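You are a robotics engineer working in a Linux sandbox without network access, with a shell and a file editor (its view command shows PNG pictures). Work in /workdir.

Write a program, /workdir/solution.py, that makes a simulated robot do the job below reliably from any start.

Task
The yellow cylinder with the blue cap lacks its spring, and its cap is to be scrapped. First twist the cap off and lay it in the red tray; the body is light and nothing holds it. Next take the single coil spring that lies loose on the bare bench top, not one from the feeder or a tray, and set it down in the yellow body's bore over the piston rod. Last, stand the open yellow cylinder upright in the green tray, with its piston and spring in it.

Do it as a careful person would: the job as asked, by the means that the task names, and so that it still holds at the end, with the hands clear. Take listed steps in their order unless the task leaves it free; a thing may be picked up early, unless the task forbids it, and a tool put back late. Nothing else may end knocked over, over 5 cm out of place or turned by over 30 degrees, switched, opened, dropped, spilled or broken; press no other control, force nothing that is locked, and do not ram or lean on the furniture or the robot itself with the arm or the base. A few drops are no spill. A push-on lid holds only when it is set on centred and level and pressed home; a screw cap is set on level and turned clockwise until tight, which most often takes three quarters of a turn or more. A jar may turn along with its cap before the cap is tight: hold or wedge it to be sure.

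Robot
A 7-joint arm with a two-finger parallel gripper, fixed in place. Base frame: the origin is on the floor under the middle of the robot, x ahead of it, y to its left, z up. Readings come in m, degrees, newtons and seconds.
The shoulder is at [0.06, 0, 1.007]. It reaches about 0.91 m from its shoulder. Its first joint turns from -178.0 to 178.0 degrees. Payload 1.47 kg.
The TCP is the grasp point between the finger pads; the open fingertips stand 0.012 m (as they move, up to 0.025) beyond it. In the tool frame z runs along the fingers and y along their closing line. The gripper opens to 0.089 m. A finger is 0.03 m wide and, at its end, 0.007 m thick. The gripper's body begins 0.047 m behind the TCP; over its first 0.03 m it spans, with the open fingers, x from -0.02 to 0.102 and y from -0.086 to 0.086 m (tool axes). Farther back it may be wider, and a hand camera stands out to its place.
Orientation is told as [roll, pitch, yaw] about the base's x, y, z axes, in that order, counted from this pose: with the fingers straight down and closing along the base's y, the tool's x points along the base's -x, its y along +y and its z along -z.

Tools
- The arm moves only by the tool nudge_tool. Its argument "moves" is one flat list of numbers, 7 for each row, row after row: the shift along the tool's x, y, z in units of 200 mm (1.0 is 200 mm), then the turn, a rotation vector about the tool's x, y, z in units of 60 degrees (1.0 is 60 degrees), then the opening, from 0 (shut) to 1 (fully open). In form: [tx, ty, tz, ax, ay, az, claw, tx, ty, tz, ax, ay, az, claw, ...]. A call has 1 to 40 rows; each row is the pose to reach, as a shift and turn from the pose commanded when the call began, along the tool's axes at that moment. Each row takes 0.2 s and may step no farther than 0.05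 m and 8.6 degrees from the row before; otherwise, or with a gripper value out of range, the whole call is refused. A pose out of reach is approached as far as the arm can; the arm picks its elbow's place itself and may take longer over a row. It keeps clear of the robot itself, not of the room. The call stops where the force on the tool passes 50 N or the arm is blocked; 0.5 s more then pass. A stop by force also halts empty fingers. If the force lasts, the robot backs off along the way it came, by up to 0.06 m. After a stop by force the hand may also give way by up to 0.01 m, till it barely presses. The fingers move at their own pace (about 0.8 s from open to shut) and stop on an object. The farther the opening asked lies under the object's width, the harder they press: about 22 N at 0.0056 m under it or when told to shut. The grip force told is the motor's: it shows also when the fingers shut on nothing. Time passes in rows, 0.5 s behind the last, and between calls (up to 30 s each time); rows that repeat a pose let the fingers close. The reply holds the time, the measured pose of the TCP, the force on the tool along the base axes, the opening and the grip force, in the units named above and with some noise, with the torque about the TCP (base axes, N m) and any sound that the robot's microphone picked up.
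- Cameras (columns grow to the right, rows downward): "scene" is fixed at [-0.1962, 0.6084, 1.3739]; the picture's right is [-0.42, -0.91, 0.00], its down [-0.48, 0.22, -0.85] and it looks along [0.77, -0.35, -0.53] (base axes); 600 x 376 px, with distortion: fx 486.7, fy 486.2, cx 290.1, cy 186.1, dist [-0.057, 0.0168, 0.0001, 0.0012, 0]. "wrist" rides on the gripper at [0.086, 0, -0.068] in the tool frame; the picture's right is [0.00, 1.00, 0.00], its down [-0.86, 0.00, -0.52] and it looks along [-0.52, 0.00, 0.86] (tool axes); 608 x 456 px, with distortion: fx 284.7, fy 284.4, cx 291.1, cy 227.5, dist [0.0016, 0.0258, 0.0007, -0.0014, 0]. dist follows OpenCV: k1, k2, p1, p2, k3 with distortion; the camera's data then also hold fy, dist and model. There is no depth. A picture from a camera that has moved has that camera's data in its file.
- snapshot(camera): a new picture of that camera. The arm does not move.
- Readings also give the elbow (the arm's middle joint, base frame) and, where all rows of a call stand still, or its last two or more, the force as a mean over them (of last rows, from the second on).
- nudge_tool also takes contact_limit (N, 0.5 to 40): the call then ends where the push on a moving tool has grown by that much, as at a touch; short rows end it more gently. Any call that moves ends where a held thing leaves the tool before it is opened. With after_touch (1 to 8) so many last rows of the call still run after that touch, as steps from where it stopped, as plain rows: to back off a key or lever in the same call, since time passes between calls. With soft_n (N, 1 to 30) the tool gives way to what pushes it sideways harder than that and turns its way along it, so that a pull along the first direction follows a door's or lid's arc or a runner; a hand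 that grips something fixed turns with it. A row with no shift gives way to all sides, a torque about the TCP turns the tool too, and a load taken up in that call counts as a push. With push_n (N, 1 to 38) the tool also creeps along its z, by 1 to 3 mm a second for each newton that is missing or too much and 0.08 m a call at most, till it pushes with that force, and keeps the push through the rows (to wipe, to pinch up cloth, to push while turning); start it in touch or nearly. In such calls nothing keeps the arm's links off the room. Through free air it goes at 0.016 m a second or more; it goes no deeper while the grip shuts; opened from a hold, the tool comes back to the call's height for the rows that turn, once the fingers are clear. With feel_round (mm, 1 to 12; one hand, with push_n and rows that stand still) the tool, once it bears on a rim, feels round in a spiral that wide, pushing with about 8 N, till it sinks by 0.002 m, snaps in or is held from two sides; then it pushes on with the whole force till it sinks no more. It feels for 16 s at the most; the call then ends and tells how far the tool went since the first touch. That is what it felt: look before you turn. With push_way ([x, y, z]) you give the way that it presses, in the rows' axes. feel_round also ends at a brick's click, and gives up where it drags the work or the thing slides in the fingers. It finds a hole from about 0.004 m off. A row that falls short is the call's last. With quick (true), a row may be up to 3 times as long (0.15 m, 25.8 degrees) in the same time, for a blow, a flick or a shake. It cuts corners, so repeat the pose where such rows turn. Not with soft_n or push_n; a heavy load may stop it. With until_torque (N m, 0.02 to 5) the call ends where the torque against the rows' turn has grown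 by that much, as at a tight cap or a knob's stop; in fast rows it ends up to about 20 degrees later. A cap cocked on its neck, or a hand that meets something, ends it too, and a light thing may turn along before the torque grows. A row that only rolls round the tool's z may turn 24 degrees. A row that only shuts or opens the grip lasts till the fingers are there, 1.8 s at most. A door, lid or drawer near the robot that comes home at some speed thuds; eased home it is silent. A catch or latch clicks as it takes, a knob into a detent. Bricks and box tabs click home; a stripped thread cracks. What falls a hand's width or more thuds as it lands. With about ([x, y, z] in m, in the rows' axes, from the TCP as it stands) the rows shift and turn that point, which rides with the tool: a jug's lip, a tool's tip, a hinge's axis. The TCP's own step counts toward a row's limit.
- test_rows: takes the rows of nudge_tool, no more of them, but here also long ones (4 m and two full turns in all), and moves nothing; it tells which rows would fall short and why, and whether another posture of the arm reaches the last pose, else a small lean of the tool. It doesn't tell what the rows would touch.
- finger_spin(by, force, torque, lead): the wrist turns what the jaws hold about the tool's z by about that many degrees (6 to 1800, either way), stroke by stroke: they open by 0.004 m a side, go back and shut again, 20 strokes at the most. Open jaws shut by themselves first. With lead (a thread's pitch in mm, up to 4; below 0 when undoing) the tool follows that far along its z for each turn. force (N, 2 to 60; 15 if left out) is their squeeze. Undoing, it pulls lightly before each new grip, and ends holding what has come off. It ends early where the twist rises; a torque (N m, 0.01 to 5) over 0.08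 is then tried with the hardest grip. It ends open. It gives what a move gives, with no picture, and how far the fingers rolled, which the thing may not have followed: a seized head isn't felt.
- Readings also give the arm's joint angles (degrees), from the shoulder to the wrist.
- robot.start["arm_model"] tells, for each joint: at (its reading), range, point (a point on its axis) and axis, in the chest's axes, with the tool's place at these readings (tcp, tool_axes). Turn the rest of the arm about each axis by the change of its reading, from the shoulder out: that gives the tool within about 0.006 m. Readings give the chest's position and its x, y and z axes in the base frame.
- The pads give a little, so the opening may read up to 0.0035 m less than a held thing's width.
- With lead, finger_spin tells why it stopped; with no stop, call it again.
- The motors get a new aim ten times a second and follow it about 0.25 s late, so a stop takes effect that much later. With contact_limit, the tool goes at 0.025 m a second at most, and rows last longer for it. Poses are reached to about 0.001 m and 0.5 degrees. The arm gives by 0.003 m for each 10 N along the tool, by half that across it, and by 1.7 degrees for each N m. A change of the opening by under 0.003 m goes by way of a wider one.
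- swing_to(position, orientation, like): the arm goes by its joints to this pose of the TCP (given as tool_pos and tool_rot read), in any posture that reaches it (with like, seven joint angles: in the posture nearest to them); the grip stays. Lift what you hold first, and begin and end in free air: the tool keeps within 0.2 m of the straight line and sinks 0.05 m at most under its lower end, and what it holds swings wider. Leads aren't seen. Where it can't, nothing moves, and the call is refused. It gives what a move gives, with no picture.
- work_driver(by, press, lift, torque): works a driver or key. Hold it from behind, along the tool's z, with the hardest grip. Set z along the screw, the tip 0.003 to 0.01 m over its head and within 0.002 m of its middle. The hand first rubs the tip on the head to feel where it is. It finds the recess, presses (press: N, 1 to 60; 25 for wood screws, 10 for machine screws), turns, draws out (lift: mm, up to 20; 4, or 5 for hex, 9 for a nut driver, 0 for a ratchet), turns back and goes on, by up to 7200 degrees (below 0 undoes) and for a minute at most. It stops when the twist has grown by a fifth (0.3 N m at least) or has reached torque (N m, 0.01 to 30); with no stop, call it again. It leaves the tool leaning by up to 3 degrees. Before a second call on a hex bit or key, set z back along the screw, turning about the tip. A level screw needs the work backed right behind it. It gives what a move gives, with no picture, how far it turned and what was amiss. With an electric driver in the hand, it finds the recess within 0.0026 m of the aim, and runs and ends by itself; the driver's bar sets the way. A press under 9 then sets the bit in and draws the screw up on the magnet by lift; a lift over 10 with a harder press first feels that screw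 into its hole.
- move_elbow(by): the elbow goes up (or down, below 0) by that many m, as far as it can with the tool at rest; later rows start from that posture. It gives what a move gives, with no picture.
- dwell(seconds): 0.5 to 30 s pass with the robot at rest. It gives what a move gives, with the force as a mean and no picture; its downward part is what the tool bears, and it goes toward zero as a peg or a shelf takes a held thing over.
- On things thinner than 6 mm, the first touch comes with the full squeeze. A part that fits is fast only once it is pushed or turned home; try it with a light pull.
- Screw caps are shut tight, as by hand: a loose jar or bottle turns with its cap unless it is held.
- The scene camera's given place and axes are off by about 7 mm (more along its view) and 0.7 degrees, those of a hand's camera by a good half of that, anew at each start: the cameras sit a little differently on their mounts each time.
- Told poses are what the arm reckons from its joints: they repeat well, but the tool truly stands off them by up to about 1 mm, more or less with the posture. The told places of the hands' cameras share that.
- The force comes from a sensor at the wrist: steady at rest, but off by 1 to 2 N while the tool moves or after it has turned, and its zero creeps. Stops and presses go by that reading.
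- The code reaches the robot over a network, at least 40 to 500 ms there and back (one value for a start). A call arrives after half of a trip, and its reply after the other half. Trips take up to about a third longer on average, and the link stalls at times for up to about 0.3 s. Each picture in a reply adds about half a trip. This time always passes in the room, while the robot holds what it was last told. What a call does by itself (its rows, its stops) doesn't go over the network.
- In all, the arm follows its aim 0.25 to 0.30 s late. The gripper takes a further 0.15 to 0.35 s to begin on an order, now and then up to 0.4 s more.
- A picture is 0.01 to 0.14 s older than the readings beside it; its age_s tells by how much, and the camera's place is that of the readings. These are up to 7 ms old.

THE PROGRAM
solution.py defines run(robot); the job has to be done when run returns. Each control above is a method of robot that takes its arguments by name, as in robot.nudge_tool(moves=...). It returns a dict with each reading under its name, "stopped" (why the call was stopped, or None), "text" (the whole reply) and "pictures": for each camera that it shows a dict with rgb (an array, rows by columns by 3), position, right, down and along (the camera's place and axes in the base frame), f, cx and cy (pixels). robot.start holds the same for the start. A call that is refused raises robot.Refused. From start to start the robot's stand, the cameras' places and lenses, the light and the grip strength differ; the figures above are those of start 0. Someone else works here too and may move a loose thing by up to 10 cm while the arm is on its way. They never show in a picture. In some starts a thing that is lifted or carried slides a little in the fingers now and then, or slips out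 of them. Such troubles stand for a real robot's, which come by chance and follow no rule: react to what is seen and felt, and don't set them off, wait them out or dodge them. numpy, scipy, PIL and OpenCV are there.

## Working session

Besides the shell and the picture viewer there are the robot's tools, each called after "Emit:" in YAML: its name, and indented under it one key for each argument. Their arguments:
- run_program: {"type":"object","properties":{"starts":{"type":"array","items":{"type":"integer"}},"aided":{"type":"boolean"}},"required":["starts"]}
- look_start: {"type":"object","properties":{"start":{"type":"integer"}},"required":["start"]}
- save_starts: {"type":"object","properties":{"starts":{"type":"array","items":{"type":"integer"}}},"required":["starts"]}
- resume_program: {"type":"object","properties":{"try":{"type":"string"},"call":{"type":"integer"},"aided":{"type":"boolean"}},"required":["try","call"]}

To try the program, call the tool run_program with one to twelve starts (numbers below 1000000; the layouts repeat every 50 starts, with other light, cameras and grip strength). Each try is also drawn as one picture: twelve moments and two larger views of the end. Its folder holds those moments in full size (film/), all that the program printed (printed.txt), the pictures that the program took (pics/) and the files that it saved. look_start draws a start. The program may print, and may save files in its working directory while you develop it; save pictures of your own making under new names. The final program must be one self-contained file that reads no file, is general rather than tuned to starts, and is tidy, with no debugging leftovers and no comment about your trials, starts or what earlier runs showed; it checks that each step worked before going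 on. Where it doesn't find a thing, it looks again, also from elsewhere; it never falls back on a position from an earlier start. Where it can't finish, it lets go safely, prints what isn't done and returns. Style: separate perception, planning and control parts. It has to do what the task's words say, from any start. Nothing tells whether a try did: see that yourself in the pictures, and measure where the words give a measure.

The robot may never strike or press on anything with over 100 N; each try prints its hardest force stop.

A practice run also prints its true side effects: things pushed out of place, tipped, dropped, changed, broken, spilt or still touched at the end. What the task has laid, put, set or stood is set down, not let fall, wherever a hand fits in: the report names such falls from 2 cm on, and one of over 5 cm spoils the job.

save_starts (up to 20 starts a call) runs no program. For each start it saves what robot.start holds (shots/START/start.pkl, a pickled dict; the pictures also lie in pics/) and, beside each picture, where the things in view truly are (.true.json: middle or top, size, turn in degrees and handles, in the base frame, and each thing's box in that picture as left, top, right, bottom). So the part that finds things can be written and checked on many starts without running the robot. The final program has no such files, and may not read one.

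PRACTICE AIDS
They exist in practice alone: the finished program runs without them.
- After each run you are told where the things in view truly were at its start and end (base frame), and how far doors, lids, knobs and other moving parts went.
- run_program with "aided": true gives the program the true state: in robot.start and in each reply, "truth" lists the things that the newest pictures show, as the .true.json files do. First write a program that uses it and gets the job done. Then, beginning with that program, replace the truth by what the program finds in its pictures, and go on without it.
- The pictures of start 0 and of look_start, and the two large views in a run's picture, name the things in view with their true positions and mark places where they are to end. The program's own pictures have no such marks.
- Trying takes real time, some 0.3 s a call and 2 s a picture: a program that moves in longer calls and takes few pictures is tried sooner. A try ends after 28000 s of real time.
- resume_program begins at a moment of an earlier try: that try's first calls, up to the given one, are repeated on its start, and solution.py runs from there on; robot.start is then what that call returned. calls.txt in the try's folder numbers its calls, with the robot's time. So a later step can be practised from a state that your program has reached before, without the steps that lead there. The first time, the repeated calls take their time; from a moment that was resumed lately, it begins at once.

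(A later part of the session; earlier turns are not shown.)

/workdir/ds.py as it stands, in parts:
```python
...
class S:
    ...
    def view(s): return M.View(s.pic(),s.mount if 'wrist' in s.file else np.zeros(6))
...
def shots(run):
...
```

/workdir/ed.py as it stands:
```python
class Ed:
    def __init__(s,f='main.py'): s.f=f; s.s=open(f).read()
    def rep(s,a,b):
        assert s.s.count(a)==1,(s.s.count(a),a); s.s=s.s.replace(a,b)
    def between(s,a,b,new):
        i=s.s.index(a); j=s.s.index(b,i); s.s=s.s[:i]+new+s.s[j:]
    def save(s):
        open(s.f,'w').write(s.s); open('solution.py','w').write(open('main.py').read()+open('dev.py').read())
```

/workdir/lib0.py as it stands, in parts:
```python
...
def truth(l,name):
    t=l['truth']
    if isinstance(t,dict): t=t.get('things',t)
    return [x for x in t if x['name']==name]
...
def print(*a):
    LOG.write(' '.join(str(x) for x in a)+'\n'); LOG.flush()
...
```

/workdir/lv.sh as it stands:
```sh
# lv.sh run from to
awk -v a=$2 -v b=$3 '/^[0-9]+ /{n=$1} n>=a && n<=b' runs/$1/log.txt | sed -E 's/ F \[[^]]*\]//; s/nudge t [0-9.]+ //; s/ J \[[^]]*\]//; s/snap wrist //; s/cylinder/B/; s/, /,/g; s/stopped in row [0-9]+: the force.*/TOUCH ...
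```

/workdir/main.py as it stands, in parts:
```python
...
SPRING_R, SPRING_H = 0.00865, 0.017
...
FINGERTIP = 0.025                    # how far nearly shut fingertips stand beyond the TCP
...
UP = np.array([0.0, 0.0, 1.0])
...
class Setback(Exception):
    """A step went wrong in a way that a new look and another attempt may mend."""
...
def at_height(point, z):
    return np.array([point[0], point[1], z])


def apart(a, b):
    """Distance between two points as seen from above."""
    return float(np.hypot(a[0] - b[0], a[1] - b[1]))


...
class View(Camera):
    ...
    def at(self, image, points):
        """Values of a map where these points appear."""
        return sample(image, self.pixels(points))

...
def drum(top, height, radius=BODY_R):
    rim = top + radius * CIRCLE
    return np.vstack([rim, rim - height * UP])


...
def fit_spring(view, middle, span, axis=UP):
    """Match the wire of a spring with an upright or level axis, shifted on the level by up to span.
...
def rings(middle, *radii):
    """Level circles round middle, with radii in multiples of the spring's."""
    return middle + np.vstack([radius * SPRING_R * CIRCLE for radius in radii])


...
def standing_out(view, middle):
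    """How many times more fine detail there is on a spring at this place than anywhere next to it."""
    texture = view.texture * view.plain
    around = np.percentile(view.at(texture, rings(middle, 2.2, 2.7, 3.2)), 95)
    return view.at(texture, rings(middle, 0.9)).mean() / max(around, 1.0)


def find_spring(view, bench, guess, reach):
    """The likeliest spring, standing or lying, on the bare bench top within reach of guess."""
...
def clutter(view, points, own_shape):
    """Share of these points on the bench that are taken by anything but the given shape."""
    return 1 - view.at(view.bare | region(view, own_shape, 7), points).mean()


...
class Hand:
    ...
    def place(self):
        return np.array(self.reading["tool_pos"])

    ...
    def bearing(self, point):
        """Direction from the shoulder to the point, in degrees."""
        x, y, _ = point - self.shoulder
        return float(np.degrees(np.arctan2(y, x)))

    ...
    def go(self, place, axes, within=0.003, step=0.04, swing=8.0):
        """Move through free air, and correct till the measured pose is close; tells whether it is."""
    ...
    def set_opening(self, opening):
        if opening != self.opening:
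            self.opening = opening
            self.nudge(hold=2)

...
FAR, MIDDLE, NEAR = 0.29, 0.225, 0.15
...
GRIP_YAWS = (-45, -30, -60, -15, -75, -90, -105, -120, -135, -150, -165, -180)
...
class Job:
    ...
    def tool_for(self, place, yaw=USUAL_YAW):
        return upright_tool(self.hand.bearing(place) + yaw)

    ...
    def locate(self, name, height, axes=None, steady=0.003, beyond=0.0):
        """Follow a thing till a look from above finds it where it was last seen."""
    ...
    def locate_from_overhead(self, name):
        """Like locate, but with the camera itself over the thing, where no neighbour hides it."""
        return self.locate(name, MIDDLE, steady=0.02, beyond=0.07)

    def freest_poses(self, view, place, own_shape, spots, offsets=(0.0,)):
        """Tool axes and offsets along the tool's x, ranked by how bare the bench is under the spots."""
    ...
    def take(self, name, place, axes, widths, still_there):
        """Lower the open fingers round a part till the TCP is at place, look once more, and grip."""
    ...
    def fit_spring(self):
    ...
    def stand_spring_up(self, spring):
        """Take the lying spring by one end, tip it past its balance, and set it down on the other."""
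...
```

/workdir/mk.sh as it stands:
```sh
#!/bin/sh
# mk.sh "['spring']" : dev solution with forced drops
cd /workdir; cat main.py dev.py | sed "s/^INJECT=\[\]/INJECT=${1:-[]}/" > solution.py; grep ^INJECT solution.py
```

```bash
cd /workdir && cat > e2.py <<'E'
from ed import Ed
e=Ed()
e.rep('''    best, best_score = None, -np.inf
    for spot in sorted(spots, key=lambda spot: apart(spot, guess) - 0.1 * standing_out(view, spot))[:6]:
''','''    spots.sort(key=lambda spot: apart(spot, guess) - 0.1 * standing_out(view, spot))
    best, best_score = None, -np.inf
    for spot in [at_height(guess, bench + SPRING_H / 2)] + spots[:6]:
''')
e.rep('''                raise Setback("the arm was stopped on its way: " + self.reading["stopped"])
''','''                raise Setback("the arm was stopped on its way: " + self.reading["stopped"])
            if "out of reach" in self.reading["text"] and np.linalg.norm(place - self.place) > 0.01:
                return False
''')
e.save()
E
PYTHONPATH=. python3 e2.py
cat > t26.py <<'E'
from ds import *
for run in ('023_start34','023_start35','023_start36','023_start38','023_start40','020_start27','022_start4'):
    for s in shots(run):
        if s.file is None or 'wrist' not in s.file or not any('spot spring' in l for l in s.lines) or s.pos[2]>0.9: continue
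        t=s.truth.get('spring')
        if t is None or float(s.tilt['spring'])>20: continue
        v=s.view(); g=t+[0.001,-0.001,0]; f=M.find_spring(v,s.bench,g,0.3); d=M.fit_spring(v,M.at_height(g,s.bench+0.0085),0.003)
        print(run,s.n,f and (np.round(1000*(f.place-t)[:2],1),round(f.match,2)),'| direct',np.round(1000*(d.place-t)[:2],1),round(d.match,2),'wiry',v.at(v.wiry,M.rings(d.place,.9)).mean().round(2),M.standing_out(v,d.place).round(2))
E
python3 t26.py
```

```text
023_start34 72 (array([ 0.1, -0.1]), np.float64(0.54)) | direct [ 0.1 -0.1] 0.54 wiry 1.0 3.77
023_start34 101 (array([0.1, 0.4]), np.float64(0.6)) | direct [0.1 0.4] 0.6 wiry 0.82 3.15
023_start34 102 (array([0.1, 0.4]), np.float64(0.59)) | direct [0.1 0.4] 0.59 wiry 0.87 3.46
023_start34 106 (array([0.1, 0.2]), np.float64(0.63)) | direct [0.1 0.2] 0.63 wiry 0.77 2.88
023_start34 110 (array([0. , 0.1]), np.float64(0.61)) | direct [0.2 0. ] 0.58 wiry 0.92 3.52
023_start35 71 (array([-1.7,  1.5]), np.float64(0.54)) | direct [-1.7  1.5] 0.54 wiry 1.0 3.14
023_start35 105 (array([-1.2,  0.8]), np.float64(0.48)) | direct [-1.1  0.8] 0.48 wiry 0.86 2.32
023_start36 86 (array([ 1.8, -1.5]), np.float64(0.67)) | direct [ 1.1 -1.6] 0.55 wiry 1.0 3.85
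023_start36 125 (array([ 0.7, -1.3]), np.float64(0.62)) | direct [ 1.6 -2. ] 0.59 wiry 0.95 3.36
023_start38 73 (array([0.4, 0.6]), np.float64(0.59)) | direct [0.4 0.6] 0.59 wiry 1.0 3.78
023_start38 101 (array([-0.5,  0.4]), np.float64(0.57)) | direct [-0.5  0.4] 0.57 wiry 0.62 2.36
023_start38 102 (array([0.1, 0.4]), np.float64(0.6)) | direct [0.1 0.4] 0.6 wiry 0.69 2.29
023_start38 119 (array([-0. ,  0.2]), np.float64(0.53)) | direct [-0.   0.2] 0.53 wiry 0.81 2.91
023_start38 120 (array([-0.2, -0.1]), np.float64(0.59)) | direct [-0.2 -0.1] 0.59 wiry 0.86 3.29
023_start40 213 (array([1.1, 0.2]), np.float64(0.58)) | direct [1.1 0. ] 0.54 wiry 1.0 2.78
023_start40 231 (array([1.3, 0.3]), np.float64(0.51)) | direct [1.3 0.2] 0.5 wiry 1.0 2.92
023_start40 253 (array([1.3, 0.6]), np.float64(0.65)) | direct [1.3 0.6] 0.65 wiry 1.0 3.03
023_start40 257 (array([0.7, 0.3]), np.float64(0.55)) | direct [0.7 0.4] 0.55 wiry 1.0 2.93
023_start40 296 (array([ 1.4, -0.7]), np.float64(0.52)) | direct [ 1.4 -0.7] 0.52 wiry 0.56 1.56
020_start27 74 (array([0.4, 0.4]), np.float64(0.43)) | direct [0.4 0.4] 0.43 wiry 1.0 2.79
020_start27 76 (array([1.9, 0. ]), np.float64(0.56)) | direct [1.9 0. ] 0.56 wiry 0.98 2.58
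020_start27 80 (array([-1.4, -0.7]), np.float64(0.55)) | direct [-1.4 -0.7] 0.55 wiry 1.0 2.69
020_start27 81 (array([ 0.4, -0.1]), np.float64(0.48)) | direct [ 0.4 -0.1] 0.48 wiry 0.79 2.27
020_start27 82 (array([-0. , -0.1]), np.float64(0.48)) | direct [-0.  -0.1] 0.48 wiry 0.82 2.41
020_start27 105 (array([3., 0.]), np.float64(0.54)) | direct [3. 0.] 0.54 wiry 0.9 2.63
020_start27 128 (array([ 1.4, -0.4]), np.float64(0.53)) | direct [ 1.4 -0.4] 0.53 wiry 1.0 2.59
020_start27 151 (array([2.5, 0.2]), np.float64(0.57)) | direct [2.5 0.2] 0.57 wiry 1.0 2.91
020_start27 173 (array([2.7, 0. ]), np.float64(0.56)) | direct [2.7 0. ] 0.56 wiry 0.87 2.4
020_start27 193 (array([2.3, 0.4]), np.float64(0.54)) | direct [2.3 0.4] 0.54 wiry 1.0 2.86
022_start4 71 (array([-0.2,  0.5]), np.float64(0.57)) | direct [-0.2  0.5] 0.57 wiry 1.0 3.78
022_start4 89 (array([0.2, 0.2]), np.float64(0.47)) | direct [0.2 0.2] 0.47 wiry 0.98 3.16
```

```bash
cd /workdir && ./mk.sh "['spring!']"
```

```text
INJECT=['spring!']
```

Emit:
run_program:
  starts: [39,40,41,42,43]
  aided: true

```text
start 39: the program ran to its end; ended at 226 s after 173 calls; force stops 0; side effects: none; picture: runs/024_start39/film.png
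truly, at the start (base frame, m): finished narrow-bore cylinder middle [0.452, 0.481, 0.802], turned -45.0 degrees; coil spring middle [0.481, 0.396, 0.798], turned -45.0 degrees; yellow finished cylinder bore top [0.452, 0.481, 0.793], turned -75.0 degrees; good tray top [0.594, 0.34, 0.793], turned -45.0 degrees; parts tray middle [0.346, 0.587, 0.802], turned -45.0 degrees
truly, at the end (base frame, m): finished narrow-bore cylinder middle [0.595, 0.339, 0.806], turned -53.0 degrees; coil spring middle [0.596, 0.34, 0.809], turned -47.0 degrees; yellow finished cylinder bore top [0.595, 0.339, 0.797], turned -83.0 degrees; good tray top [0.594, 0.34, 0.793], turned -45.0 degrees; narrow piston middle [0.595, 0.339, 0.808], turned -83.0 degrees; parts tray middle [0.594, 0.34, 0.802], turned -45.0 degrees; cap feed button middle [0.767, 0.421, 0.84], slid to -0.0 (shut 0.0, open 0.004); spring feed button middle [0.804, 0.384, 0.84], slid to -0.0 (shut 0.0, open 0.004); test button middle [0.841, 0.348, 0.84], slid to -0.0 (shut 0.0, open 0.004); belt switch middle [0.812, 0.466, 0.849], turned to 0.0 degrees (shut -50.0, open 50.0); air valve middle [0.857, 0.42, 0.849], turned to 90.0 degrees (shut 0.0, open 90.0); reset button middle [0.877, 0.311, 0.84], slid to -0.0 (shut 0.0, open 0.004); main switch middle [0.902, 0.375, 0.849], turned to 90.0 degrees (shut 0.0, open 90.0); emergency stop middle [0.955, 0.315, 0.862], slid to 0.0 (shut 0.0, open 0.008); cylinder cap middle [0.346, 0.588, 0.799], turned 99.0 degrees; parts tray middle [0.346, 0.587, 0.802], turned -45.0 degrees
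truly, parts that move: cap feed button slides from 0 (shut) to 4 (open) mm: -0 at the start, -0 to -0 on the way, -0 at the end; belt switch turns from -50 (shut) to 50 (open) degrees: 0 at the start, 0 to 0 on the way, 0 at the end; spring feed button slides from 0 (shut) to 4 (open) mm: -0 at the start, -0 to -0 on the way, -0 at the end; air valve turns from 0 (shut) to 90 (open) degrees: 90 at the start, 90 to 90 on the way, 90 at the end; test button slides from 0 (shut) to 4 (open) mm: -0 at the start, -0 to -0 on the way, -0 at the end; reset button slides from 0 (shut) to 4 (open) mm: -0 at the start, -0 to -0 on the way, -0 at the end; main switch turns from 0 (shut) to 90 (open) degrees: 90 at the start, 90 to 90 on the way, 90 at the end; spring shuttle slides from 0 (shut) to 69 (open) mm: 0 at the start, 0 to 0 on the way, 0 at the end
Trying again: the part slipped out of the fingers.
Done: the cap lies in the red tray, and the cylinder with its spring stands in the green tray.

start 40: the program ran to its end; ended at 203 s after 167 calls; force stops 0; side effects: none; picture: runs/024_start40/film.png
truly, at the start (base frame, m): finished narrow-bore cylinder middle [0.523, 0.481, 0.802], turned -45.0 degrees; coil spring middle [0.551, 0.396, 0.798], turned -45.0 degrees; yellow finished cylinder bore top [0.523, 0.481, 0.793], turned -75.0 degrees; good tray top [0.665, 0.34, 0.793], turned -45.0 degrees; cylinder cap middle [0.523, 0.481, 0.814], turned -45.0 degrees; parts tray middle [0.417, 0.587, 0.802], turned -45.0 degrees; parts tray middle [0.665, 0.34, 0.802], turned -45.0 degrees
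truly, at the end (base frame, m): finished narrow-bore cylinder middle [0.665, 0.339, 0.806], turned -54.0 degrees; coil spring middle [0.665, 0.339, 0.809], turned -49.0 degrees; yellow finished cylinder bore top [0.665, 0.339, 0.797], turned -84.0 degrees; good tray top [0.665, 0.34, 0.793], turned -45.0 degrees; narrow piston middle [0.665, 0.339, 0.808], turned -84.0 degrees; parts tray middle [0.665, 0.34, 0.802], turned -45.0 degrees; cap feed button middle [0.838, 0.421, 0.84], slid to -0.0 (shut 0.0, open 0.004); spring feed button middle [0.875, 0.384, 0.84], slid to -0.0 (shut 0.0, open 0.004); test button middle [0.911, 0.348, 0.84], slid to -0.0 (shut 0.0, open 0.004); belt switch middle [0.882, 0.466, 0.849], turned to 0.0 degrees (shut -50.0, open 50.0); air valve middle [0.928, 0.42, 0.849], turned to 90.0 degrees (shut 0.0, open 90.0); reset button middle [0.948, 0.311, 0.84], slid to -0.0 (shut 0.0, open 0.004); main switch middle [0.973, 0.375, 0.849], turned to 90.0 degrees (shut 0.0, open 90.0); emergency stop middle [1.026, 0.315, 0.862], slid to 0.0 (shut 0.0, open 0.008); cylinder cap middle [0.417, 0.587, 0.799], turned 98.0 degrees; parts tray middle [0.417, 0.587, 0.802], turned -45.0 degrees
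truly, parts that move: cap feed button slides from 0 (shut) to 4 (open) mm: -0 at the start, -0 to -0 on the way, -0 at the end; belt switch turns from -50 (shut) to 50 (open) degrees: 0 at the start, 0 to 0 on the way, 0 at the end; spring feed button slides from 0 (shut) to 4 (open) mm: -0 at the start, -0 to -0 on the way, -0 at the end; air valve turns from 0 (shut) to 90 (open) degrees: 90 at the start, 90 to 90 on the way, 90 at the end; test button slides from 0 (shut) to 4 (open) mm: -0 at the start, -0 to -0 on the way, -0 at the end; spring shuttle slides from 0 (shut) to 69 (open) mm: 0 at the start, 0 to 0 on the way, 0 at the end; reset button slides from 0 (shut) to 4 (open) mm: -0 at the start, -0 to -0 on the way, -0 at the end; main switch turns from 0 (shut) to 90 (open) degrees: 90 at the start, 90 to 90 on the way, 90 at the end
Trying again: the part slipped out of the fingers.
Done: the cap lies in the red tray, and the cylinder with its spring stands in the green tray.

start 41: the program ran to its end; ended at 199 s after 169 calls; force stops 0; side effects: none; picture: runs/024_start41/film.png
truly, at the start (base frame, m): finished narrow-bore cylinder middle [0.452, 0.41, 0.802], turned -45.0 degrees; coil spring middle [0.481, 0.325, 0.798], turned -45.0 degrees; yellow finished cylinder bore top [0.452, 0.41, 0.793], turned -75.0 degrees; good tray top [0.594, 0.269, 0.793], turned -45.0 degrees; parts tray middle [0.594, 0.269, 0.802], turned -45.0 degrees; cylinder cap middle [0.452, 0.41, 0.814], turned -45.0 degrees; narrow piston middle [0.452, 0.41, 0.804], turned -75.0 degrees; cap feed button middle [0.767, 0.35, 0.84], slid to -0.0 (shut 0.0, open 0.004); parts tray middle [0.346, 0.516, 0.802], turned -45.0 degrees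; spring feed button middle [0.804, 0.314, 0.84], slid to -0.0 (shut 0.0, open 0.004); test button middle [0.841, 0.277, 0.84], slid to -0.0 (shut 0.0, open 0.004); belt switch middle [0.812, 0.395, 0.849], turned to 0.0 degrees (shut -50.0, open 50.0); air valve middle [0.857, 0.35, 0.849], turned to 90.0 degrees (shut 0.0, open 90.0)
truly, at the end (base frame, m): finished narrow-bore cylinder middle [0.595, 0.27, 0.806], turned -55.0 degrees; coil spring middle [0.595, 0.27, 0.809], turned -52.0 degrees; yellow finished cylinder bore top [0.595, 0.27, 0.797], turned -85.0 degrees; good tray top [0.594, 0.269, 0.793], turned -45.0 degrees; narrow piston middle [0.595, 0.269, 0.808], turned -85.0 degrees; parts tray middle [0.594, 0.269, 0.802], turned -45.0 degrees; cap feed button middle [0.767, 0.35, 0.84], slid to -0.0 (shut 0.0, open 0.004); belt switch middle [0.812, 0.395, 0.849], turned to 0.0 degrees (shut -50.0, open 50.0); air valve middle [0.857, 0.35, 0.849], turned to 90.0 degrees (shut 0.0, open 90.0); reset button middle [0.877, 0.24, 0.84], slid to -0.0 (shut 0.0, open 0.004); emergency stop middle [0.955, 0.244, 0.862], slid to 0.0 (shut 0.0, open 0.008); cylinder cap middle [0.346, 0.518, 0.799], turned 99.0 degrees; parts tray middle [0.346, 0.516, 0.802], turned -45.0 degrees; tester guard lid middle [0.985, 0.392, 0.849], turned to -0.0 degrees (shut 0.0, open 100.0); wide-bore cylinder body middle [0.989, 0.138, 0.806], turned -45.0 degrees
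truly, parts that move: cap feed button slides from 0 (shut) to 4 (open) mm: -0 at the start, -0 to -0 on the way, -0 at the end; spring feed button slides from 0 (shut) to 4 (open) mm: -0 at the start, -0 to -0 on the way, -0 at the end; test button slides from 0 (shut) to 4 (open) mm: -0 at the start, -0 to -0 on the way, -0 at the end; belt switch turns from -50 (shut) to 50 (open) degrees: 0 at the start, 0 to 0 on the way, 0 at the end; air valve turns from 0 (shut) to 90 (open) degrees: 90 at the start, 90 to 90 on the way, 90 at the end; spring shuttle slides from 0 (shut) to 69 (open) mm: 0 at the start, 0 to 0 on the way, 0 at the end; main switch turns from 0 (shut) to 90 (open) degrees: 90 at the start, 90 to 90 on the way, 90 at the end; reset button slides from 0 (shut) to 4 (open) mm: -0 at the start, -0 to -0 on the way, -0 at the end
Trying again: the part slipped out of the fingers.
Done: the cap lies in the red tray, and the cylinder with its spring stands in the green tray.

start 42: the program ran to its end; ended at 246 s after 179 calls; force stops 0; side effects: none; picture: runs/024_start42/film.png
truly, at the start (base frame, m): finished narrow-bore cylinder middle [0.488, 0.446, 0.802], turned -45.0 degrees; coil spring middle [0.516, 0.361, 0.798], turned -45.0 degrees; yellow finished cylinder bore top [0.488, 0.446, 0.793], turned -75.0 degrees; good tray top [0.629, 0.304, 0.793], turned -45.0 degrees; parts tray middle [0.382, 0.552, 0.802], turned -45.0 degrees; cylinder cap middle [0.488, 0.446, 0.814], turned -45.0 degrees
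truly, at the end (base frame, m): finished narrow-bore cylinder middle [0.63, 0.304, 0.806], turned -54.0 degrees; coil spring middle [0.63, 0.305, 0.809], turned 38.0 degrees; yellow finished cylinder bore top [0.63, 0.304, 0.797], turned -84.0 degrees; good tray top [0.629, 0.304, 0.793], turned -45.0 degrees; narrow piston middle [0.63, 0.304, 0.808], turned -84.0 degrees; parts tray middle [0.629, 0.304, 0.802], turned -45.0 degrees; cap feed button middle [0.802, 0.386, 0.84], slid to -0.0 (shut 0.0, open 0.004); spring feed button middle [0.839, 0.349, 0.84], slid to -0.0 (shut 0.0, open 0.004); test button middle [0.876, 0.312, 0.84], slid to -0.0 (shut 0.0, open 0.004); belt switch middle [0.847, 0.43, 0.849], turned to 0.0 degrees (shut -50.0, open 50.0); air valve middle [0.892, 0.385, 0.849], turned to 90.0 degrees (shut 0.0, open 90.0); reset button middle [0.913, 0.275, 0.84], slid to -0.0 (shut 0.0, open 0.004); main switch middle [0.937, 0.34, 0.849], turned to 90.0 degrees (shut 0.0, open 90.0); emergency stop middle [0.991, 0.28, 0.862], slid to 0.0 (shut 0.0, open 0.008); cylinder cap middle [0.381, 0.552, 0.799], turned 99.0 degrees; parts tray middle [0.382, 0.552, 0.802], turned -45.0 degrees
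truly, parts that move: cap feed button slides from 0 (shut) to 4 (open) mm: -0 at the start, -0 to -0 on the way, -0 at the end; belt switch turns from -50 (shut) to 50 (open) degrees: 0 at the start, 0 to 0 on the way, 0 at the end; spring feed button slides from 0 (shut) to 4 (open) mm: -0 at the start, -0 to -0 on the way, -0 at the end; air valve turns from 0 (shut) to 90 (open) degrees: 90 at the start, 90 to 90 on the way, 90 at the end; test button slides from 0 (shut) to 4 (open) mm: -0 at the start, -0 to -0 on the way, -0 at the end; spring shuttle slides from 0 (shut) to 69 (open) mm: 0 at the start, 0 to 0 on the way, 0 at the end; reset button slides from 0 (shut) to 4 (open) mm: -0 at the start, -0 to -0 on the way, -0 at the end; main switch turns from 0 (shut) to 90 (open) degrees: 90 at the start, 90 to 90 on the way, 90 at the end
Trying again: the part slipped out of the fingers.
Done: the cap lies in the red tray, and the cylinder with its spring stands in the green tray.

start 43: the program ran to its end; ended at 241 s after 147 calls; force stops 0; side effects: none; picture: runs/024_start43/film.png
truly, at the start (base frame, m): finished narrow-bore cylinder middle [0.523, 0.481, 0.802], turned -45.0 degrees; coil spring middle [0.551, 0.396, 0.798], turned -45.0 degrees; yellow finished cylinder bore top [0.523, 0.481, 0.793], turned -75.0 degrees; good tray top [0.665, 0.34, 0.793], turned -45.0 degrees; parts tray middle [0.417, 0.587, 0.802], turned -45.0 degrees; cylinder cap middle [0.523, 0.481, 0.814], turned -45.0 degrees
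truly, at the end (base frame, m): finished narrow-bore cylinder middle [0.527, 0.486, 0.802], turned -39.0 degrees; coil spring middle [0.556, 0.47, 0.799], turned 57.0 degrees; yellow finished cylinder bore top [0.527, 0.486, 0.793], turned -69.0 degrees; good tray top [0.665, 0.34, 0.793], turned -45.0 degrees; narrow piston middle [0.527, 0.486, 0.804], turned -69.0 degrees; cylinder cap middle [0.418, 0.589, 0.799], turned 97.0 degrees; parts tray middle [0.417, 0.587, 0.802], turned -45.0 degrees; parts tray middle [0.665, 0.34, 0.802], turned -45.0 degrees; cap feed button middle [0.838, 0.421, 0.84], slid to -0.0 (shut 0.0, open 0.004); spring feed button middle [0.875, 0.384, 0.84], slid to -0.0 (shut 0.0, open 0.004); air valve middle [0.928, 0.42, 0.849], turned to 90.0 degrees (shut 0.0, open 90.0); test button middle [0.911, 0.348, 0.84], slid to -0.0 (shut 0.0, open 0.004); spring shuttle middle [0.826, 0.807, 0.81], slid to 0.0 (shut 0.0, open 0.069); reset button middle [0.948, 0.311, 0.84], slid to -0.0 (shut 0.0, open 0.004); main switch middle [0.973, 0.375, 0.849], turned to 90.0 degrees (shut 0.0, open 90.0)
truly, parts that move: cap feed button slides from 0 (shut) to 4 (open) mm: -0 at the start, -0 to -0 on the way, -0 at the end; belt switch turns from -50 (shut) to 50 (open) degrees: 0 at the start, 0 to 0 on the way, 0 at the end; spring feed button slides from 0 (shut) to 4 (open) mm: -0 at the start, -0 to -0 on the way, -0 at the end; air valve turns from 0 (shut) to 90 (open) degrees: 90 at the start, 90 to 90 on the way, 90 at the end; test button slides from 0 (shut) to 4 (open) mm: -0 at the start, -0 to -0 on the way, -0 at the end; reset button slides from 0 (shut) to 4 (open) mm: -0 at the start, -0 to -0 on the way, -0 at the end;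 main switch turns from 0 (shut) to 90 (open) degrees: 90 at the start, 90 to 90 on the way, 90 at the end; spring shuttle slides from 0 (shut) to 69 (open) mm: 0 at the start, 0 to 0 on the way, 0 at the end
Trying again: the part slipped out of the fingers.
Trying again: the fingers met something on their way down to the spring.
Trying again: the fingers met something on their way down to the spring.
Trying again: the fingers met something on their way down to the spring.
Trying again: the fingers met something on their way down to the spring.
Trying again: the fingers met something on their way down to the spring.
Not done, as too many attempts failed: the spring is not in the bore; the cylinder is not in the green tray.
```

```bash
cd /workdir && grep -H "stand_spring_up" runs/024_*/log.txt | cut -c1-150; grep -n "INJECT" runs/024_start42/log.txt; ./lv.sh 024_start42 82 128 | grep -v "^[0-9]* *$"; echo; ./lv.sh 024_start43 84 104
```

```text
runs/024_start42/log.txt:   > stand_spring_up  None
runs/024_start43/log.txt:   !! stand_spring_up Setback('the fingers met something on their way down to the spring')
runs/024_start43/log.txt:   !! stand_spring_up Setback('the fingers met something on their way down to the spring')
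runs/024_start43/log.txt:   !! stand_spring_up Setback('the fingers met something on their way down to the spring')
runs/024_start43/log.txt:   !! stand_spring_up Setback('the fingers met something on their way down to the spring')
runs/024_start43/log.txt:   !! stand_spring_up Setback('the fingers met something on their way down to the spring')
130:   INJECT spring! 0 4
82  B[0.489,0.444,0.802]t0 cap[0.381,0.552,0.799]t0 spring[0.516,0.361,0.807]t0
   > spring_foot  [0.0005 0.0005 0.037 ]
83 [0.5171,0.361,0.8675] [-0.2,-0.2,-6.7] w 0.0173 g 24.6   
   INJECT spring! 0 4
84 [0.5222,0.3823,0.8728] [-0.1,-0.1,-4.7] w 0.0088 g 0.0   
   !! fit_spring Setback('the part slipped out of the fingers')
85 [0.4896,0.445,0.9474] [-0.1,0.1,0.9] w 0.0088 g 0.1   
86  B[0.489,0.444,0.802]t0 cap[0.381,0.552,0.799]t0 spring[0.512,0.386,0.799]t90
   > spot body Thing([0.4897 0.4448 0.7903],0.2590)
87 [0.5258,0.446,0.8723] [-0.1,0.2,0.9] w 0.0088 g 0.1   
88  B[0.489,0.444,0.802]t0 cap[0.381,0.552,0.799]t0 spring[0.512,0.386,0.799]t90
   > spot body Thing([0.4898 0.445  0.7903],0.3389)
   > spring_is_seated  False
   > spring_is_fitted  False
89 [0.4889,0.4445,0.9472] [0.0,-0.2,1.3] w 0.0088 g 0.0   
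90  B[0.489,0.444,0.802]t0 cap[0.381,0.552,0.799]t0 spring[0.512,0.386,0.799]t90
   > spot body Thing([0.4898 0.4449 0.7903],0.2509)
91 [0.4886,0.4442,0.9471] [0.0,-0.1,1.3] w 0.0288 g 0.0   
92 [0.5915,0.3757,0.9479] [0.1,0.0,-5.6] w 0.0288 g 0.1   
93  B[0.489,0.444,0.802]t0 cap[0.381,0.552,0.799]t0 spring[0.512,0.386,0.799]t90
   > spot spring Thing([0.5124 0.3858 0.7988],0.496) ax[-0.79  0.61  0.  ]
94 [0.5053,0.391,0.8669] [0.0,0.1,-37.7] w 0.0288 g 0.1   
95 [0.503,0.3935,0.867] [0.0,0.1,-37.4] w 0.0288 g 0.1   
96 [0.5037,0.3925,0.8668] [0.0,0.1,-37.5] w 0.0288 g 0.1   
97 [0.5035,0.3927,0.8178] [0.0,0.1,-37.4] w 0.0288 g 0.1 {'contact_limit': 3.0}  
98  B[0.489,0.444,0.802]t0 cap[0.381,0.552,0.799]t0 spring[0.512,0.386,0.799]t90
   > spring_is_at  True
99 [0.5036,0.3927,0.8181] [0.0,0.1,-37.4] w 0.0173 g 23.9   
100 [0.5036,0.3927,0.8181] [0.0,0.1,-37.4] w 0.0173 g 23.8   
101 [0.5036,0.3928,0.8576] [0.0,0.1,-37.4] w 0.0173 g 23.9   
102 [0.5173,0.3601,0.8572] [0.1,0.0,-141.5] w 0.0173 g 23.8   
103 [0.5172,0.3609,0.8374] [0.0,60.2,-142.1] w 0.0173 g 23.6   
104 [0.5178,0.3613,0.8226] [0.0,60.2,-142.2] w 0.0173 g 23.8 {'contact_limit': 2.0} TOUCH
105 [0.5178,0.3613,0.8226] [0.0,60.2,-142.2] w 0.028 g 0.0   
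106 [0.5171,0.3612,0.8573] [0.0,60.2,-142.2] w 0.028 g 0.1   
107 [0.5185,0.36,0.8774] [0.2,0.1,-141.8] w 0.028 g 0.1   
   > stand_spring_up  None
108 [0.5867,0.3536,0.9464] [0.1,0.2,-6.4] w 0.028 g 0.1   
109  B[0.489,0.444,0.802]t0 cap[0.381,0.552,0.799]t0 spring[0.52,0.363,0.798]t180
   > spot spring Thing([0.5205 0.3631 0.7988],0.600) ax[0. 0. 1.]
110 [0.5869,0.3533,0.9467] [0.1,0.2,-6.6] w 0.0293 g 0.1   
111  B[0.489,0.444,0.802]t0 cap[0.381,0.552,0.799]t0 spring[0.52,0.363,0.798]t180
   > spot spring Thing([0.5207 0.363  0.7988],0.538) ax[0. 0. 1.]
112 [0.5203,0.3631,0.8725] [0.1,0.2,-6.5] w 0.0293 g 0.1   
113  B[0.489,0.444,0.802]t0 cap[0.381,0.552,0.799]t0 spring[0.52,0.363,0.798]t180
   > spot spring Thing([0.5216 0.3633 0.7988],0.598) ax[0. 0. 1.]
   > approach  (Thing([0.5216 0.3633 0.7988],0.598) ax[0. 0. 1.],R[ 0.  0. -7.],0.0)
114 [0.5215,0.3635,0.8725] [0.1,0.2,-6.6] w 0.0293 g 0.1   
115 [0.5221,0.3628,0.828] [0.1,0.2,-6.6] w 0.0293 g 0.1 {'contact_limit': 3.0}  
116 [0.5213,0.3638,0.8268] [0.1,0.2,-6.5] w 0.0293 g 0.0   
117  B[0.489,0.444,0.802]t0 cap[0.381,0.552,0.799]t0 spring[0.52,0.363,0.798]t180
   > spring_is_at  True
118 [0.5214,0.3637,0.8269] [0.1,0.2,-6.6] w 0.0173 g 22.6   
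119 [0.5214,0.3637,0.8269] [0.1,0.2,-6.6] w 0.0173 g 22.2   
120 [0.5213,0.3635,0.8347] [0.1,0.2,-6.6] w 0.0173 g 22.6   
121  B[0.489,0.444,0.802]t0 cap[0.381,0.552,0.799]t0 spring[0.52,0.364,0.806]t180
   > spring_foot  [0.0009 0.0007 0.0366]
122 [0.5217,0.3636,0.8675] [0.1,0.2,-6.6] w 0.0173 g 22.6   
123 [0.5296,0.4454,0.8659] [-0.3,-0.3,1.1] w 0.0173 g 22.3   
124  B[0.489,0.444,0.802]t0 cap[0.381,0.552,0.799]t0 spring[0.528,0.445,0.838]t179
   > spring_foot  [0.0014 0.0006 0.0366]
   > spot body Thing([0.4897 0.4448 0.7903],0.3420)
125 [0.4964,0.4446,0.8629] [0.1,10.4,1.1] w 0.0173 g 22.5   
126 [0.4955,0.4445,0.8569] [-0.1,9.6,1.1] w 0.0173 g 22.6   
127 [0.4963,0.4446,0.8564] [-0.1,9.7,1.1] w 0.0173 g 22.3   
128 [0.4963,0.4446,0.8576] [-0.1,9.7,1.1] w 0.0173 g 21.8   

84 [0.5606,0.4624,0.8737] [-0.3,0.0,-0.8] w 0.0089 g 0.1   
   !! fit_spring Setback('the part slipped out of the fingers')
85 [0.5265,0.4841,0.9465] [0.2,0.3,1.3] w 0.0089 g 0.1   
86  B[0.526,0.484,0.802]t0 cap[0.418,0.589,0.799]t0 spring[0.556,0.47,0.799]t90
   > spot body Thing([0.5263 0.4842 0.7904],0.2930)
87 [0.5618,0.4844,0.8735] [-0.1,0.0,0.8] w 0.0089 g 0.2   
88  B[0.526,0.484,0.802]t0 cap[0.418,0.589,0.799]t0 spring[0.556,0.47,0.799]t90
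   > spot body Thing([0.5261 0.4842 0.7904],0.3610)
   > spring_is_seated  False
   > spring_is_fitted  False
89 [0.5252,0.484,0.9482] [0.2,-0.3,1.3] w 0.0089 g 0.1   
90  B[0.526,0.484,0.802]t0 cap[0.418,0.589,0.799]t0 spring[0.556,0.47,0.799]t90
   > spot body Thing([0.526  0.4843 0.7904],0.2910)
91 [0.5252,0.4841,0.9473] [0.1,-0.3,1.3] w 0.0288 g 0.1   
92 [0.5734,0.4725,0.9464] [-0.1,-0.1,-0.3] w 0.0288 g 0.1   
93  B[0.526,0.484,0.802]t0 cap[0.418,0.589,0.799]t0 spring[0.556,0.47,0.799]t90
   > spot spring Thing([0.5571 0.4705 0.7989],0.452) ax[-0.87  0.5   0.  ]
94 [0.5478,0.476,0.8676] [0.2,0.1,-30.3] w 0.0288 g 0.1   
95 [0.5482,0.4758,0.8399] [0.2,0.1,-30.2] w 0.0288 g 0.1 {'contact_limit': 3.0} TOUCH
   !! stand_spring_up Setback('the fingers met something on their way down to the spring')
   !! fit_spring Setback('the fingers met something on their way down to the spring')
96 [0.547,0.4763,0.8722] [0.3,0.1,-30.1] w 0.0288 g 0.2   
97 [0.5259,0.4841,0.9462] [-0.3,0.3,1.0] w 0.0288 g 0.1   
98  B[0.526,0.484,0.802]t0 cap[0.418,0.589,0.799]t0 spring[0.556,0.47,0.799]t90
   > spot body Thing([0.5265 0.4846 0.7904],0.3050)
99 [0.5625,0.486,0.8746] [0.0,0.0,1.1] w 0.0288 g 0.2   
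100  B[0.526,0.484,0.802]t0 cap[0.418,0.589,0.799]t0 spring[0.556,0.47,0.799]t90
   > spot body Thing([0.5263 0.4847 0.7904],0.3659)
   > spring_is_seated  False
   > spring_is_fitted  False
101 [0.5259,0.4844,0.9466] [0.0,0.0,1.1] w 0.0288 g 0.2   
102  B[0.526,0.484,0.802]t0 cap[0.418,0.589,0.799]t0 spring[0.556,0.47,0.799]t90
   > spot body Thing([0.5265 0.4846 0.7904],0.2919)
103 [0.5701,0.4769,0.9463] [0.1,-0.2,-0.1] w 0.0288 g 0.0   
104  B[0.526,0.484,0.802]t0 cap[0.418,0.589,0.799]t0 spring[0.556,0.47,0.799]t90
   > spot spring Thing([0.557  0.4704 0.7989],0.442) ax[-0.87  0.5   0.  ]
```

```bash
cd /workdir && cat > e3.py <<'E'
from ed import Ed
e=Ed()
e.between('    def freest_poses(self','    # Handling','''    def freest_poses(self, view, place, own_shape, spots, offsets=(0.0,), yaws=GRIP_YAWS):
        """Tool axes and offsets along the tool's x, ranked by how bare the bench is under the spots."""
        def cost(pose):
            axes, offset = pose
            points = at_height(place, self.bench) + (spots + [offset, 0]) @ axes[:, :2].T
            return round(10 * clutter(view, points, own_shape))

        return sorted(((self.tool_for(place, yaw), offset) for offset in offsets for yaw in yaws), key=cost)

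    def grip_pose(self, view, place, radius, height, offsets=(0.0,), yaws=GRIP_YAWS):
        """The freest pose for the open fingers round a part, or the next one after each snag."""
        fingers = np.array([(x, side * (radius + y)) for x in (-0.016, -0.008, 0, 0.008, 0.016)
                            for y in (0.005, 0.010, 0.015, 0.020) for side in (-1, 1)])
        shape = drum(at_height(place, self.bench + height), height, radius)
        poses = self.freest_poses(view, place, shape, fingers, offsets, yaws)
        return poses[self.snags % len(poses)]

    def approach(self, name, radius, height, offsets=(0.0,)):
        """Hover close over a part with the fingers open and turned to where there is room.

        Gives the part, the tool's axes and the offset of the grip along the tool's x.
        """
        self.hand.set_opening(2 * radius + 0.012)
        for _ in range(4):
            rough, view = self.locate_from_overhead(name)
            axes, offset = self.grip_pose(view, rough.place, radius, height, offsets)
            thing, _ = self.locate(name, NEAR, axes)
            if apart(thing.place, rough.place) < 0.01:
                return thing, axes, offset
        raise Setback(f"the {name} is not seen at rest")

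''')
e.rep('''            spring, _ = self.locate_from_overhead("spring")
''','''            spring, view = self.locate_from_overhead("spring")
''')
e.rep('self.stand_spring_up(spring)','self.stand_spring_up(spring, view)')
e.between('    def stand_spring_up(self','        self.take("spring", grip','''    def stand_spring_up(self, spring, view):
        """Take the lying spring by one end, tip it past its balance, and set it down on the other."""
        hand = self.hand
        direction = np.degrees(np.arctan2(spring.axis[1], spring.axis[0])) - hand.bearing(spring.place)
        yaws = [yaw for yaw in direction % 180 - np.array([180, 360]) if -350 < yaw < -10]
        axes, offset = self.grip_pose(view, spring.place, SPRING_R, SPRING_H, (0.011,), yaws)
        grip = at_height(spring.place + offset * axes[:, 0], self.bench + FINGERTIP + 0.002)
        hand.go(at_height(grip, hand.place[2]), self.tool_for(grip, MIDDLE_YAW))
        hand.go(grip + 0.05 * UP, axes)
''')
e.rep('level = self.tool_for(over, -180)','level = self.tool_for(over, MIDDLE_YAW)')
e.rep('USUAL_YAW = -45\n','USUAL_YAW, MIDDLE_YAW = -45, -180\n')
e.save()
E
PYTHONPATH=. python3 e3.py; sed -n '/def stand_spring_up/,/def spring_foot/p' main.py; python3 -c "
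import pickle,glob
s=pickle.load(open(sorted(glob.glob('shots/*/start.pkl'))[0],'rb')); print(s['arm_model']['range'])"
```

```text
    def stand_spring_up(self, spring, view):
        """Take the lying spring by one end, tip it past its balance, and set it down on the other."""
        hand = self.hand
        direction = np.degrees(np.arctan2(spring.axis[1], spring.axis[0])) - hand.bearing(spring.place)
        yaws = [yaw for yaw in direction % 180 - np.array([180, 360]) if -350 < yaw < -10]
        axes, offset = self.grip_pose(view, spring.place, SPRING_R, SPRING_H, (0.011,), yaws)
        grip = at_height(spring.place + offset * axes[:, 0], self.bench + FINGERTIP + 0.002)
        hand.go(at_height(grip, hand.place[2]), self.tool_for(grip, MIDDLE_YAW))
        hand.go(grip + 0.05 * UP, axes)
        self.take("spring", grip, axes, SPRING_WIDTHS, lambda view: spring_is_at(view, spring))

        over = at_height(self.places["free spot"], grip[2] + CARRY)
        level = self.tool_for(over, MIDDLE_YAW)
        hand.rise_to(over[2])
        hand.go(over, level, step=0.025)
        if not hand.go(over - 0.02 * UP, level @ turn([0, np.radians(60), 0])):
            raise Setback("the hand cannot lean far enough here")
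        hand.feel_down(self.bench + FINGERTIP)
        self.let_go()
        hand.rise_to(over[2])
        hand.go(over + 0.02 * UP, level)

    def spring_foot(self, view, expected):
[[-175.0, 175.0], [-116.0, 118.0], [-175.0, 175.0], [-3.0, 181.0], [-175.0, 175.0], [-95.0, 178.0], [-175.0, 175.0]]
```

```bash
cd /workdir && ./mk.sh "['perch']"
```

```text
INJECT=['perch']
```

Emit:
run_program:
  starts: [44,46,47,48]
  aided: true

```text
start 44: the program ran to its end; ended at 222 s after 138 calls; force stops 0; side effects: none; picture: runs/025_start44/film.png
truly, at the start (base frame, m): finished narrow-bore cylinder middle [0.452, 0.41, 0.802], turned -45.0 degrees; coil spring middle [0.481, 0.325, 0.798], turned -45.0 degrees; yellow finished cylinder bore top [0.452, 0.41, 0.793], turned -75.0 degrees; good tray top [0.594, 0.269, 0.793], turned -45.0 degrees; cylinder cap middle [0.452, 0.41, 0.814], turned -45.0 degrees; parts tray middle [0.346, 0.516, 0.802], turned -45.0 degrees; parts tray middle [0.594, 0.269, 0.802], turned -45.0 degrees
truly, at the end (base frame, m): finished narrow-bore cylinder middle [0.594, 0.268, 0.806], turned -58.0 degrees; coil spring middle [0.593, 0.271, 0.822], turned -34.0 degrees; yellow finished cylinder bore top [0.594, 0.268, 0.797], turned -88.0 degrees; good tray top [0.594, 0.269, 0.793], turned -45.0 degrees; narrow piston middle [0.595, 0.268, 0.808], turned -88.0 degrees; parts tray middle [0.594, 0.269, 0.802], turned -45.0 degrees; cap feed button middle [0.767, 0.35, 0.84], slid to -0.0 (shut 0.0, open 0.004); spring feed button middle [0.804, 0.314, 0.84], slid to -0.0 (shut 0.0, open 0.004); test button middle [0.841, 0.277, 0.84], slid to -0.0 (shut 0.0, open 0.004); belt switch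 middle [0.812, 0.395, 0.849], turned to 0.0 degrees (shut -50.0, open 50.0); air valve middle [0.857, 0.35, 0.849], turned to 90.0 degrees (shut 0.0, open 90.0); reset button middle [0.877, 0.24, 0.84], slid to -0.0 (shut 0.0, open 0.004); main switch middle [0.902, 0.304, 0.849], turned to 90.0 degrees (shut 0.0, open 90.0); emergency stop middle [0.955, 0.244, 0.862], slid to 0.0 (shut 0.0, open 0.008); cylinder cap middle [0.347, 0.519, 0.799], turned 100.0 degrees; parts tray middle [0.346, 0.516, 0.802], turned -45.0 degrees
truly, parts that move: cap feed button slides from 0 (shut) to 4 (open) mm: -0 at the start, -0 to -0 on the way, -0 at the end; belt switch turns from -50 (shut) to 50 (open) degrees: 0 at the start, 0 to 0 on the way, 0 at the end; spring feed button slides from 0 (shut) to 4 (open) mm: -0 at the start, -0 to -0 on the way, -0 at the end; air valve turns from 0 (shut) to 90 (open) degrees: 90 at the start, 90 to 90 on the way, 90 at the end; test button slides from 0 (shut) to 4 (open) mm: -0 at the start, -0 to -0 on the way, -0 at the end; spring shuttle slides from 0 (shut) to 69 (open) mm: 0 at the start, 0 to 0 on the way, 0 at the end; reset button slides from 0 (shut) to 4 (open) mm: -0 at the start, -0 to -0 on the way, -0 at the end; main switch turns from 0 (shut) to 90 (open) degrees: 90 at the start, 90 to 90 on the way, 90 at the end
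Trying again: the part slipped out of the fingers.
Done: the cap lies in the red tray, and the cylinder with its spring stands in the green tray.

start 46: the program ran to its end; ended at 156 s after 129 calls; force stops 0; side effects: none; picture: runs/025_start46/film.png
truly, at the start (base frame, m): finished narrow-bore cylinder middle [0.452, 0.41, 0.802], turned -45.0 degrees; coil spring middle [0.481, 0.325, 0.798], turned -45.0 degrees; yellow finished cylinder bore top [0.452, 0.41, 0.793], turned -75.0 degrees; good tray top [0.594, 0.269, 0.793], turned -45.0 degrees; parts tray middle [0.594, 0.269, 0.802], turned -45.0 degrees; cylinder cap middle [0.452, 0.41, 0.814], turned -45.0 degrees
truly, at the end (base frame, m): finished narrow-bore cylinder middle [0.593, 0.269, 0.806], turned -57.0 degrees; coil spring middle [0.595, 0.268, 0.821], turned -62.0 degrees; yellow finished cylinder bore top [0.593, 0.269, 0.797], turned -87.0 degrees; good tray top [0.594, 0.269, 0.793], turned -45.0 degrees; narrow piston middle [0.593, 0.269, 0.808], turned -87.0 degrees; parts tray middle [0.594, 0.269, 0.802], turned -45.0 degrees; cap feed button middle [0.767, 0.35, 0.84], slid to -0.0 (shut 0.0, open 0.004); spring feed button middle [0.804, 0.314, 0.84], slid to -0.0 (shut 0.0, open 0.004); belt switch middle [0.812, 0.395, 0.849], turned to 0.0 degrees (shut -50.0, open 50.0); air valve middle [0.857, 0.35, 0.849], turned to 90.0 degrees (shut 0.0, open 90.0); reset button middle [0.877, 0.24, 0.84], slid to -0.0 (shut 0.0, open 0.004); emergency stop middle [0.955, 0.244, 0.862], slid to 0.0 (shut 0.0, open 0.008); tester guard lid middle [0.985, 0.392, 0.849], turned to -0.0 degrees (shut 0.0, open 100.0); wide-bore cylinder body middle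 [0.989, 0.138, 0.806], turned -45.0 degrees
truly, parts that move: cap feed button slides from 0 (shut) to 4 (open) mm: -0 at the start, -0 to -0 on the way, -0 at the end; belt switch turns from -50 (shut) to 50 (open) degrees: 0 at the start, 0 to 0 on the way, 0 at the end; spring feed button slides from 0 (shut) to 4 (open) mm: -0 at the start, -0 to -0 on the way, -0 at the end; air valve turns from 0 (shut) to 90 (open) degrees: 90 at the start, 90 to 90 on the way, 90 at the end; test button slides from 0 (shut) to 4 (open) mm: -0 at the start, -0 to -0 on the way, -0 at the end; spring shuttle slides from 0 (shut) to 69 (open) mm: 0 at the start, 0 to 0 on the way, 0 at the end; main switch turns from 0 (shut) to 90 (open) degrees: 90 at the start, 90 to 90 on the way, 90 at the end; reset button slides from 0 (shut) to 4 (open) mm: -0 at the start, -0 to -0 on the way, -0 at the end
Trying again: the part slipped out of the fingers.
Done: the cap lies in the red tray, and the cylinder with its spring stands in the green tray.

start 47: the program ran to its end; ended at 193 s after 153 calls; force stops 0; side effects: none; picture: runs/025_start47/film.png
truly, at the start (base frame, m): finished narrow-bore cylinder middle [0.488, 0.446, 0.802], turned -45.0 degrees; coil spring middle [0.516, 0.361, 0.798], turned -45.0 degrees; yellow finished cylinder bore top [0.488, 0.446, 0.793], turned -75.0 degrees; good tray top [0.629, 0.304, 0.793], turned -45.0 degrees; parts tray middle [0.382, 0.552, 0.802], turned -45.0 degrees; cylinder cap middle [0.488, 0.446, 0.814], turned -45.0 degrees
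truly, at the end (base frame, m): finished narrow-bore cylinder middle [0.63, 0.304, 0.806], turned -56.0 degrees; coil spring middle [0.628, 0.302, 0.822], turned -53.0 degrees; yellow finished cylinder bore top [0.63, 0.304, 0.797], turned -86.0 degrees; good tray top [0.629, 0.304, 0.793], turned -45.0 degrees; narrow piston middle [0.63, 0.304, 0.808], turned -86.0 degrees; parts tray middle [0.629, 0.304, 0.802], turned -45.0 degrees; cap feed button middle [0.802, 0.386, 0.84], slid to -0.0 (shut 0.0, open 0.004); spring feed button middle [0.839, 0.349, 0.84], slid to -0.0 (shut 0.0, open 0.004); test button middle [0.876, 0.312, 0.84], slid to -0.0 (shut 0.0, open 0.004); belt switch middle [0.847, 0.43, 0.849], turned to 0.0 degrees (shut -50.0, open 50.0); air valve middle [0.892, 0.385, 0.849], turned to 90.0 degrees (shut 0.0, open 90.0); reset button middle [0.913, 0.275, 0.84], slid to -0.0 (shut 0.0, open 0.004); main switch middle [0.937, 0.34, 0.849], turned to 90.0 degrees (shut 0.0, open 90.0); emergency stop middle [0.991, 0.28, 0.862], slid to 0.0 (shut 0.0, open 0.008); parts tray middle [0.382, 0.552, 0.802], turned -45.0 degrees; tester guard lid middle [1.021, 0.427, 0.849], turned to -0.0 degrees (shut 0.0, open 100.0)
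truly, parts that move: cap feed button slides from 0 (shut) to 4 (open) mm: -0 at the start, -0 to -0 on the way, -0 at the end; belt switch turns from -50 (shut) to 50 (open) degrees: 0 at the start, 0 to 0 on the way, 0 at the end; spring feed button slides from 0 (shut) to 4 (open) mm: -0 at the start, -0 to -0 on the way, -0 at the end; air valve turns from 0 (shut) to 90 (open) degrees: 90 at the start, 90 to 90 on the way, 90 at the end; test button slides from 0 (shut) to 4 (open) mm: -0 at the start, -0 to -0 on the way, -0 at the end; spring shuttle slides from 0 (shut) to 69 (open) mm: 0 at the start, 0 to 0 on the way, 0 at the end; reset button slides from 0 (shut) to 4 (open) mm: -0 at the start, -0 to -0 on the way, -0 at the end; main switch turns from 0 (shut) to 90 (open) degrees: 90 at the start, 90 to 90 on the way, 90 at the end
Trying again: the spring has slid in the fingers.
Trying again: the part slipped out of the fingers.
Done: the cap lies in the red tray, and the cylinder with its spring stands in the green tray.

start 48: the program ran to its end; ended at 247 s after 174 calls; force stops 0; side effects: none; picture: runs/025_start48/film.png
truly, at the start (base frame, m): finished narrow-bore cylinder middle [0.488, 0.446, 0.802], turned -45.0 degrees; coil spring middle [0.516, 0.361, 0.798], turned -45.0 degrees; yellow finished cylinder bore top [0.488, 0.446, 0.793], turned -75.0 degrees; good tray top [0.629, 0.304, 0.793], turned -45.0 degrees; cylinder cap middle [0.488, 0.446, 0.814], turned -45.0 degrees; parts tray middle [0.382, 0.552, 0.802], turned -45.0 degrees; parts tray middle [0.629, 0.304, 0.802], turned -45.0 degrees
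truly, at the end (base frame, m): finished narrow-bore cylinder middle [0.489, 0.443, 0.802], turned -37.0 degrees; coil spring middle [0.516, 0.361, 0.798], turned -45.0 degrees; yellow finished cylinder bore top [0.489, 0.443, 0.793], turned -67.0 degrees; good tray top [0.629, 0.304, 0.793], turned -45.0 degrees; parts tray middle [0.382, 0.552, 0.802], turned -45.0 degrees; cylinder cap middle [0.484, 0.502, 0.795], turned 30.0 degrees; narrow piston middle [0.489, 0.443, 0.804], turned -67.0 degrees; parts tray middle [0.629, 0.304, 0.802], turned -45.0 degrees; wide-bore cylinder body middle [0.613, 0.904, 0.829], turned -30.0 degrees; wide piston middle [0.613, 0.904, 0.831], turned -45.0 degrees
truly, parts that move: cap feed button slides from 0 (shut) to 4 (open) mm: -0 at the start, -0 to -0 on the way, -0 at the end; belt switch turns from -50 (shut) to 50 (open) degrees: 0 at the start, 0 to 0 on the way, 0 at the end; spring feed button slides from 0 (shut) to 4 (open) mm: -0 at the start, -0 to -0 on the way, -0 at the end; air valve turns from 0 (shut) to 90 (open) degrees: 90 at the start, 90 to 90 on the way, 90 at the end; test button slides from 0 (shut) to 4 (open) mm: -0 at the start, -0 to -0 on the way, -0 at the end; spring shuttle slides from 0 (shut) to 69 (open) mm: 0 at the start, 0 to 0 on the way, 0 at the end; reset button slides from 0 (shut) to 4 (open) mm: -0 at the start, -0 to -0 on the way, -0 at the end; main switch turns from 0 (shut) to 90 (open) degrees: 90 at the start, 90 to 90 on the way, 90 at the end
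Trying again: the part slipped out of the fingers.
Trying again: the fingers met something on their way down to the cap.
Trying again: the fingers closed to 30 mm, which is not the part's width.
Trying again: the cap has moved.
Trying again: the fingers closed to 30 mm, which is not the part's width.
Trying again: the fingers met something on their way down to the cap.
Not done, as too many attempts failed: the cap is not in the red tray; the spring is not in the bore; the cylinder is not in the green tray.
```

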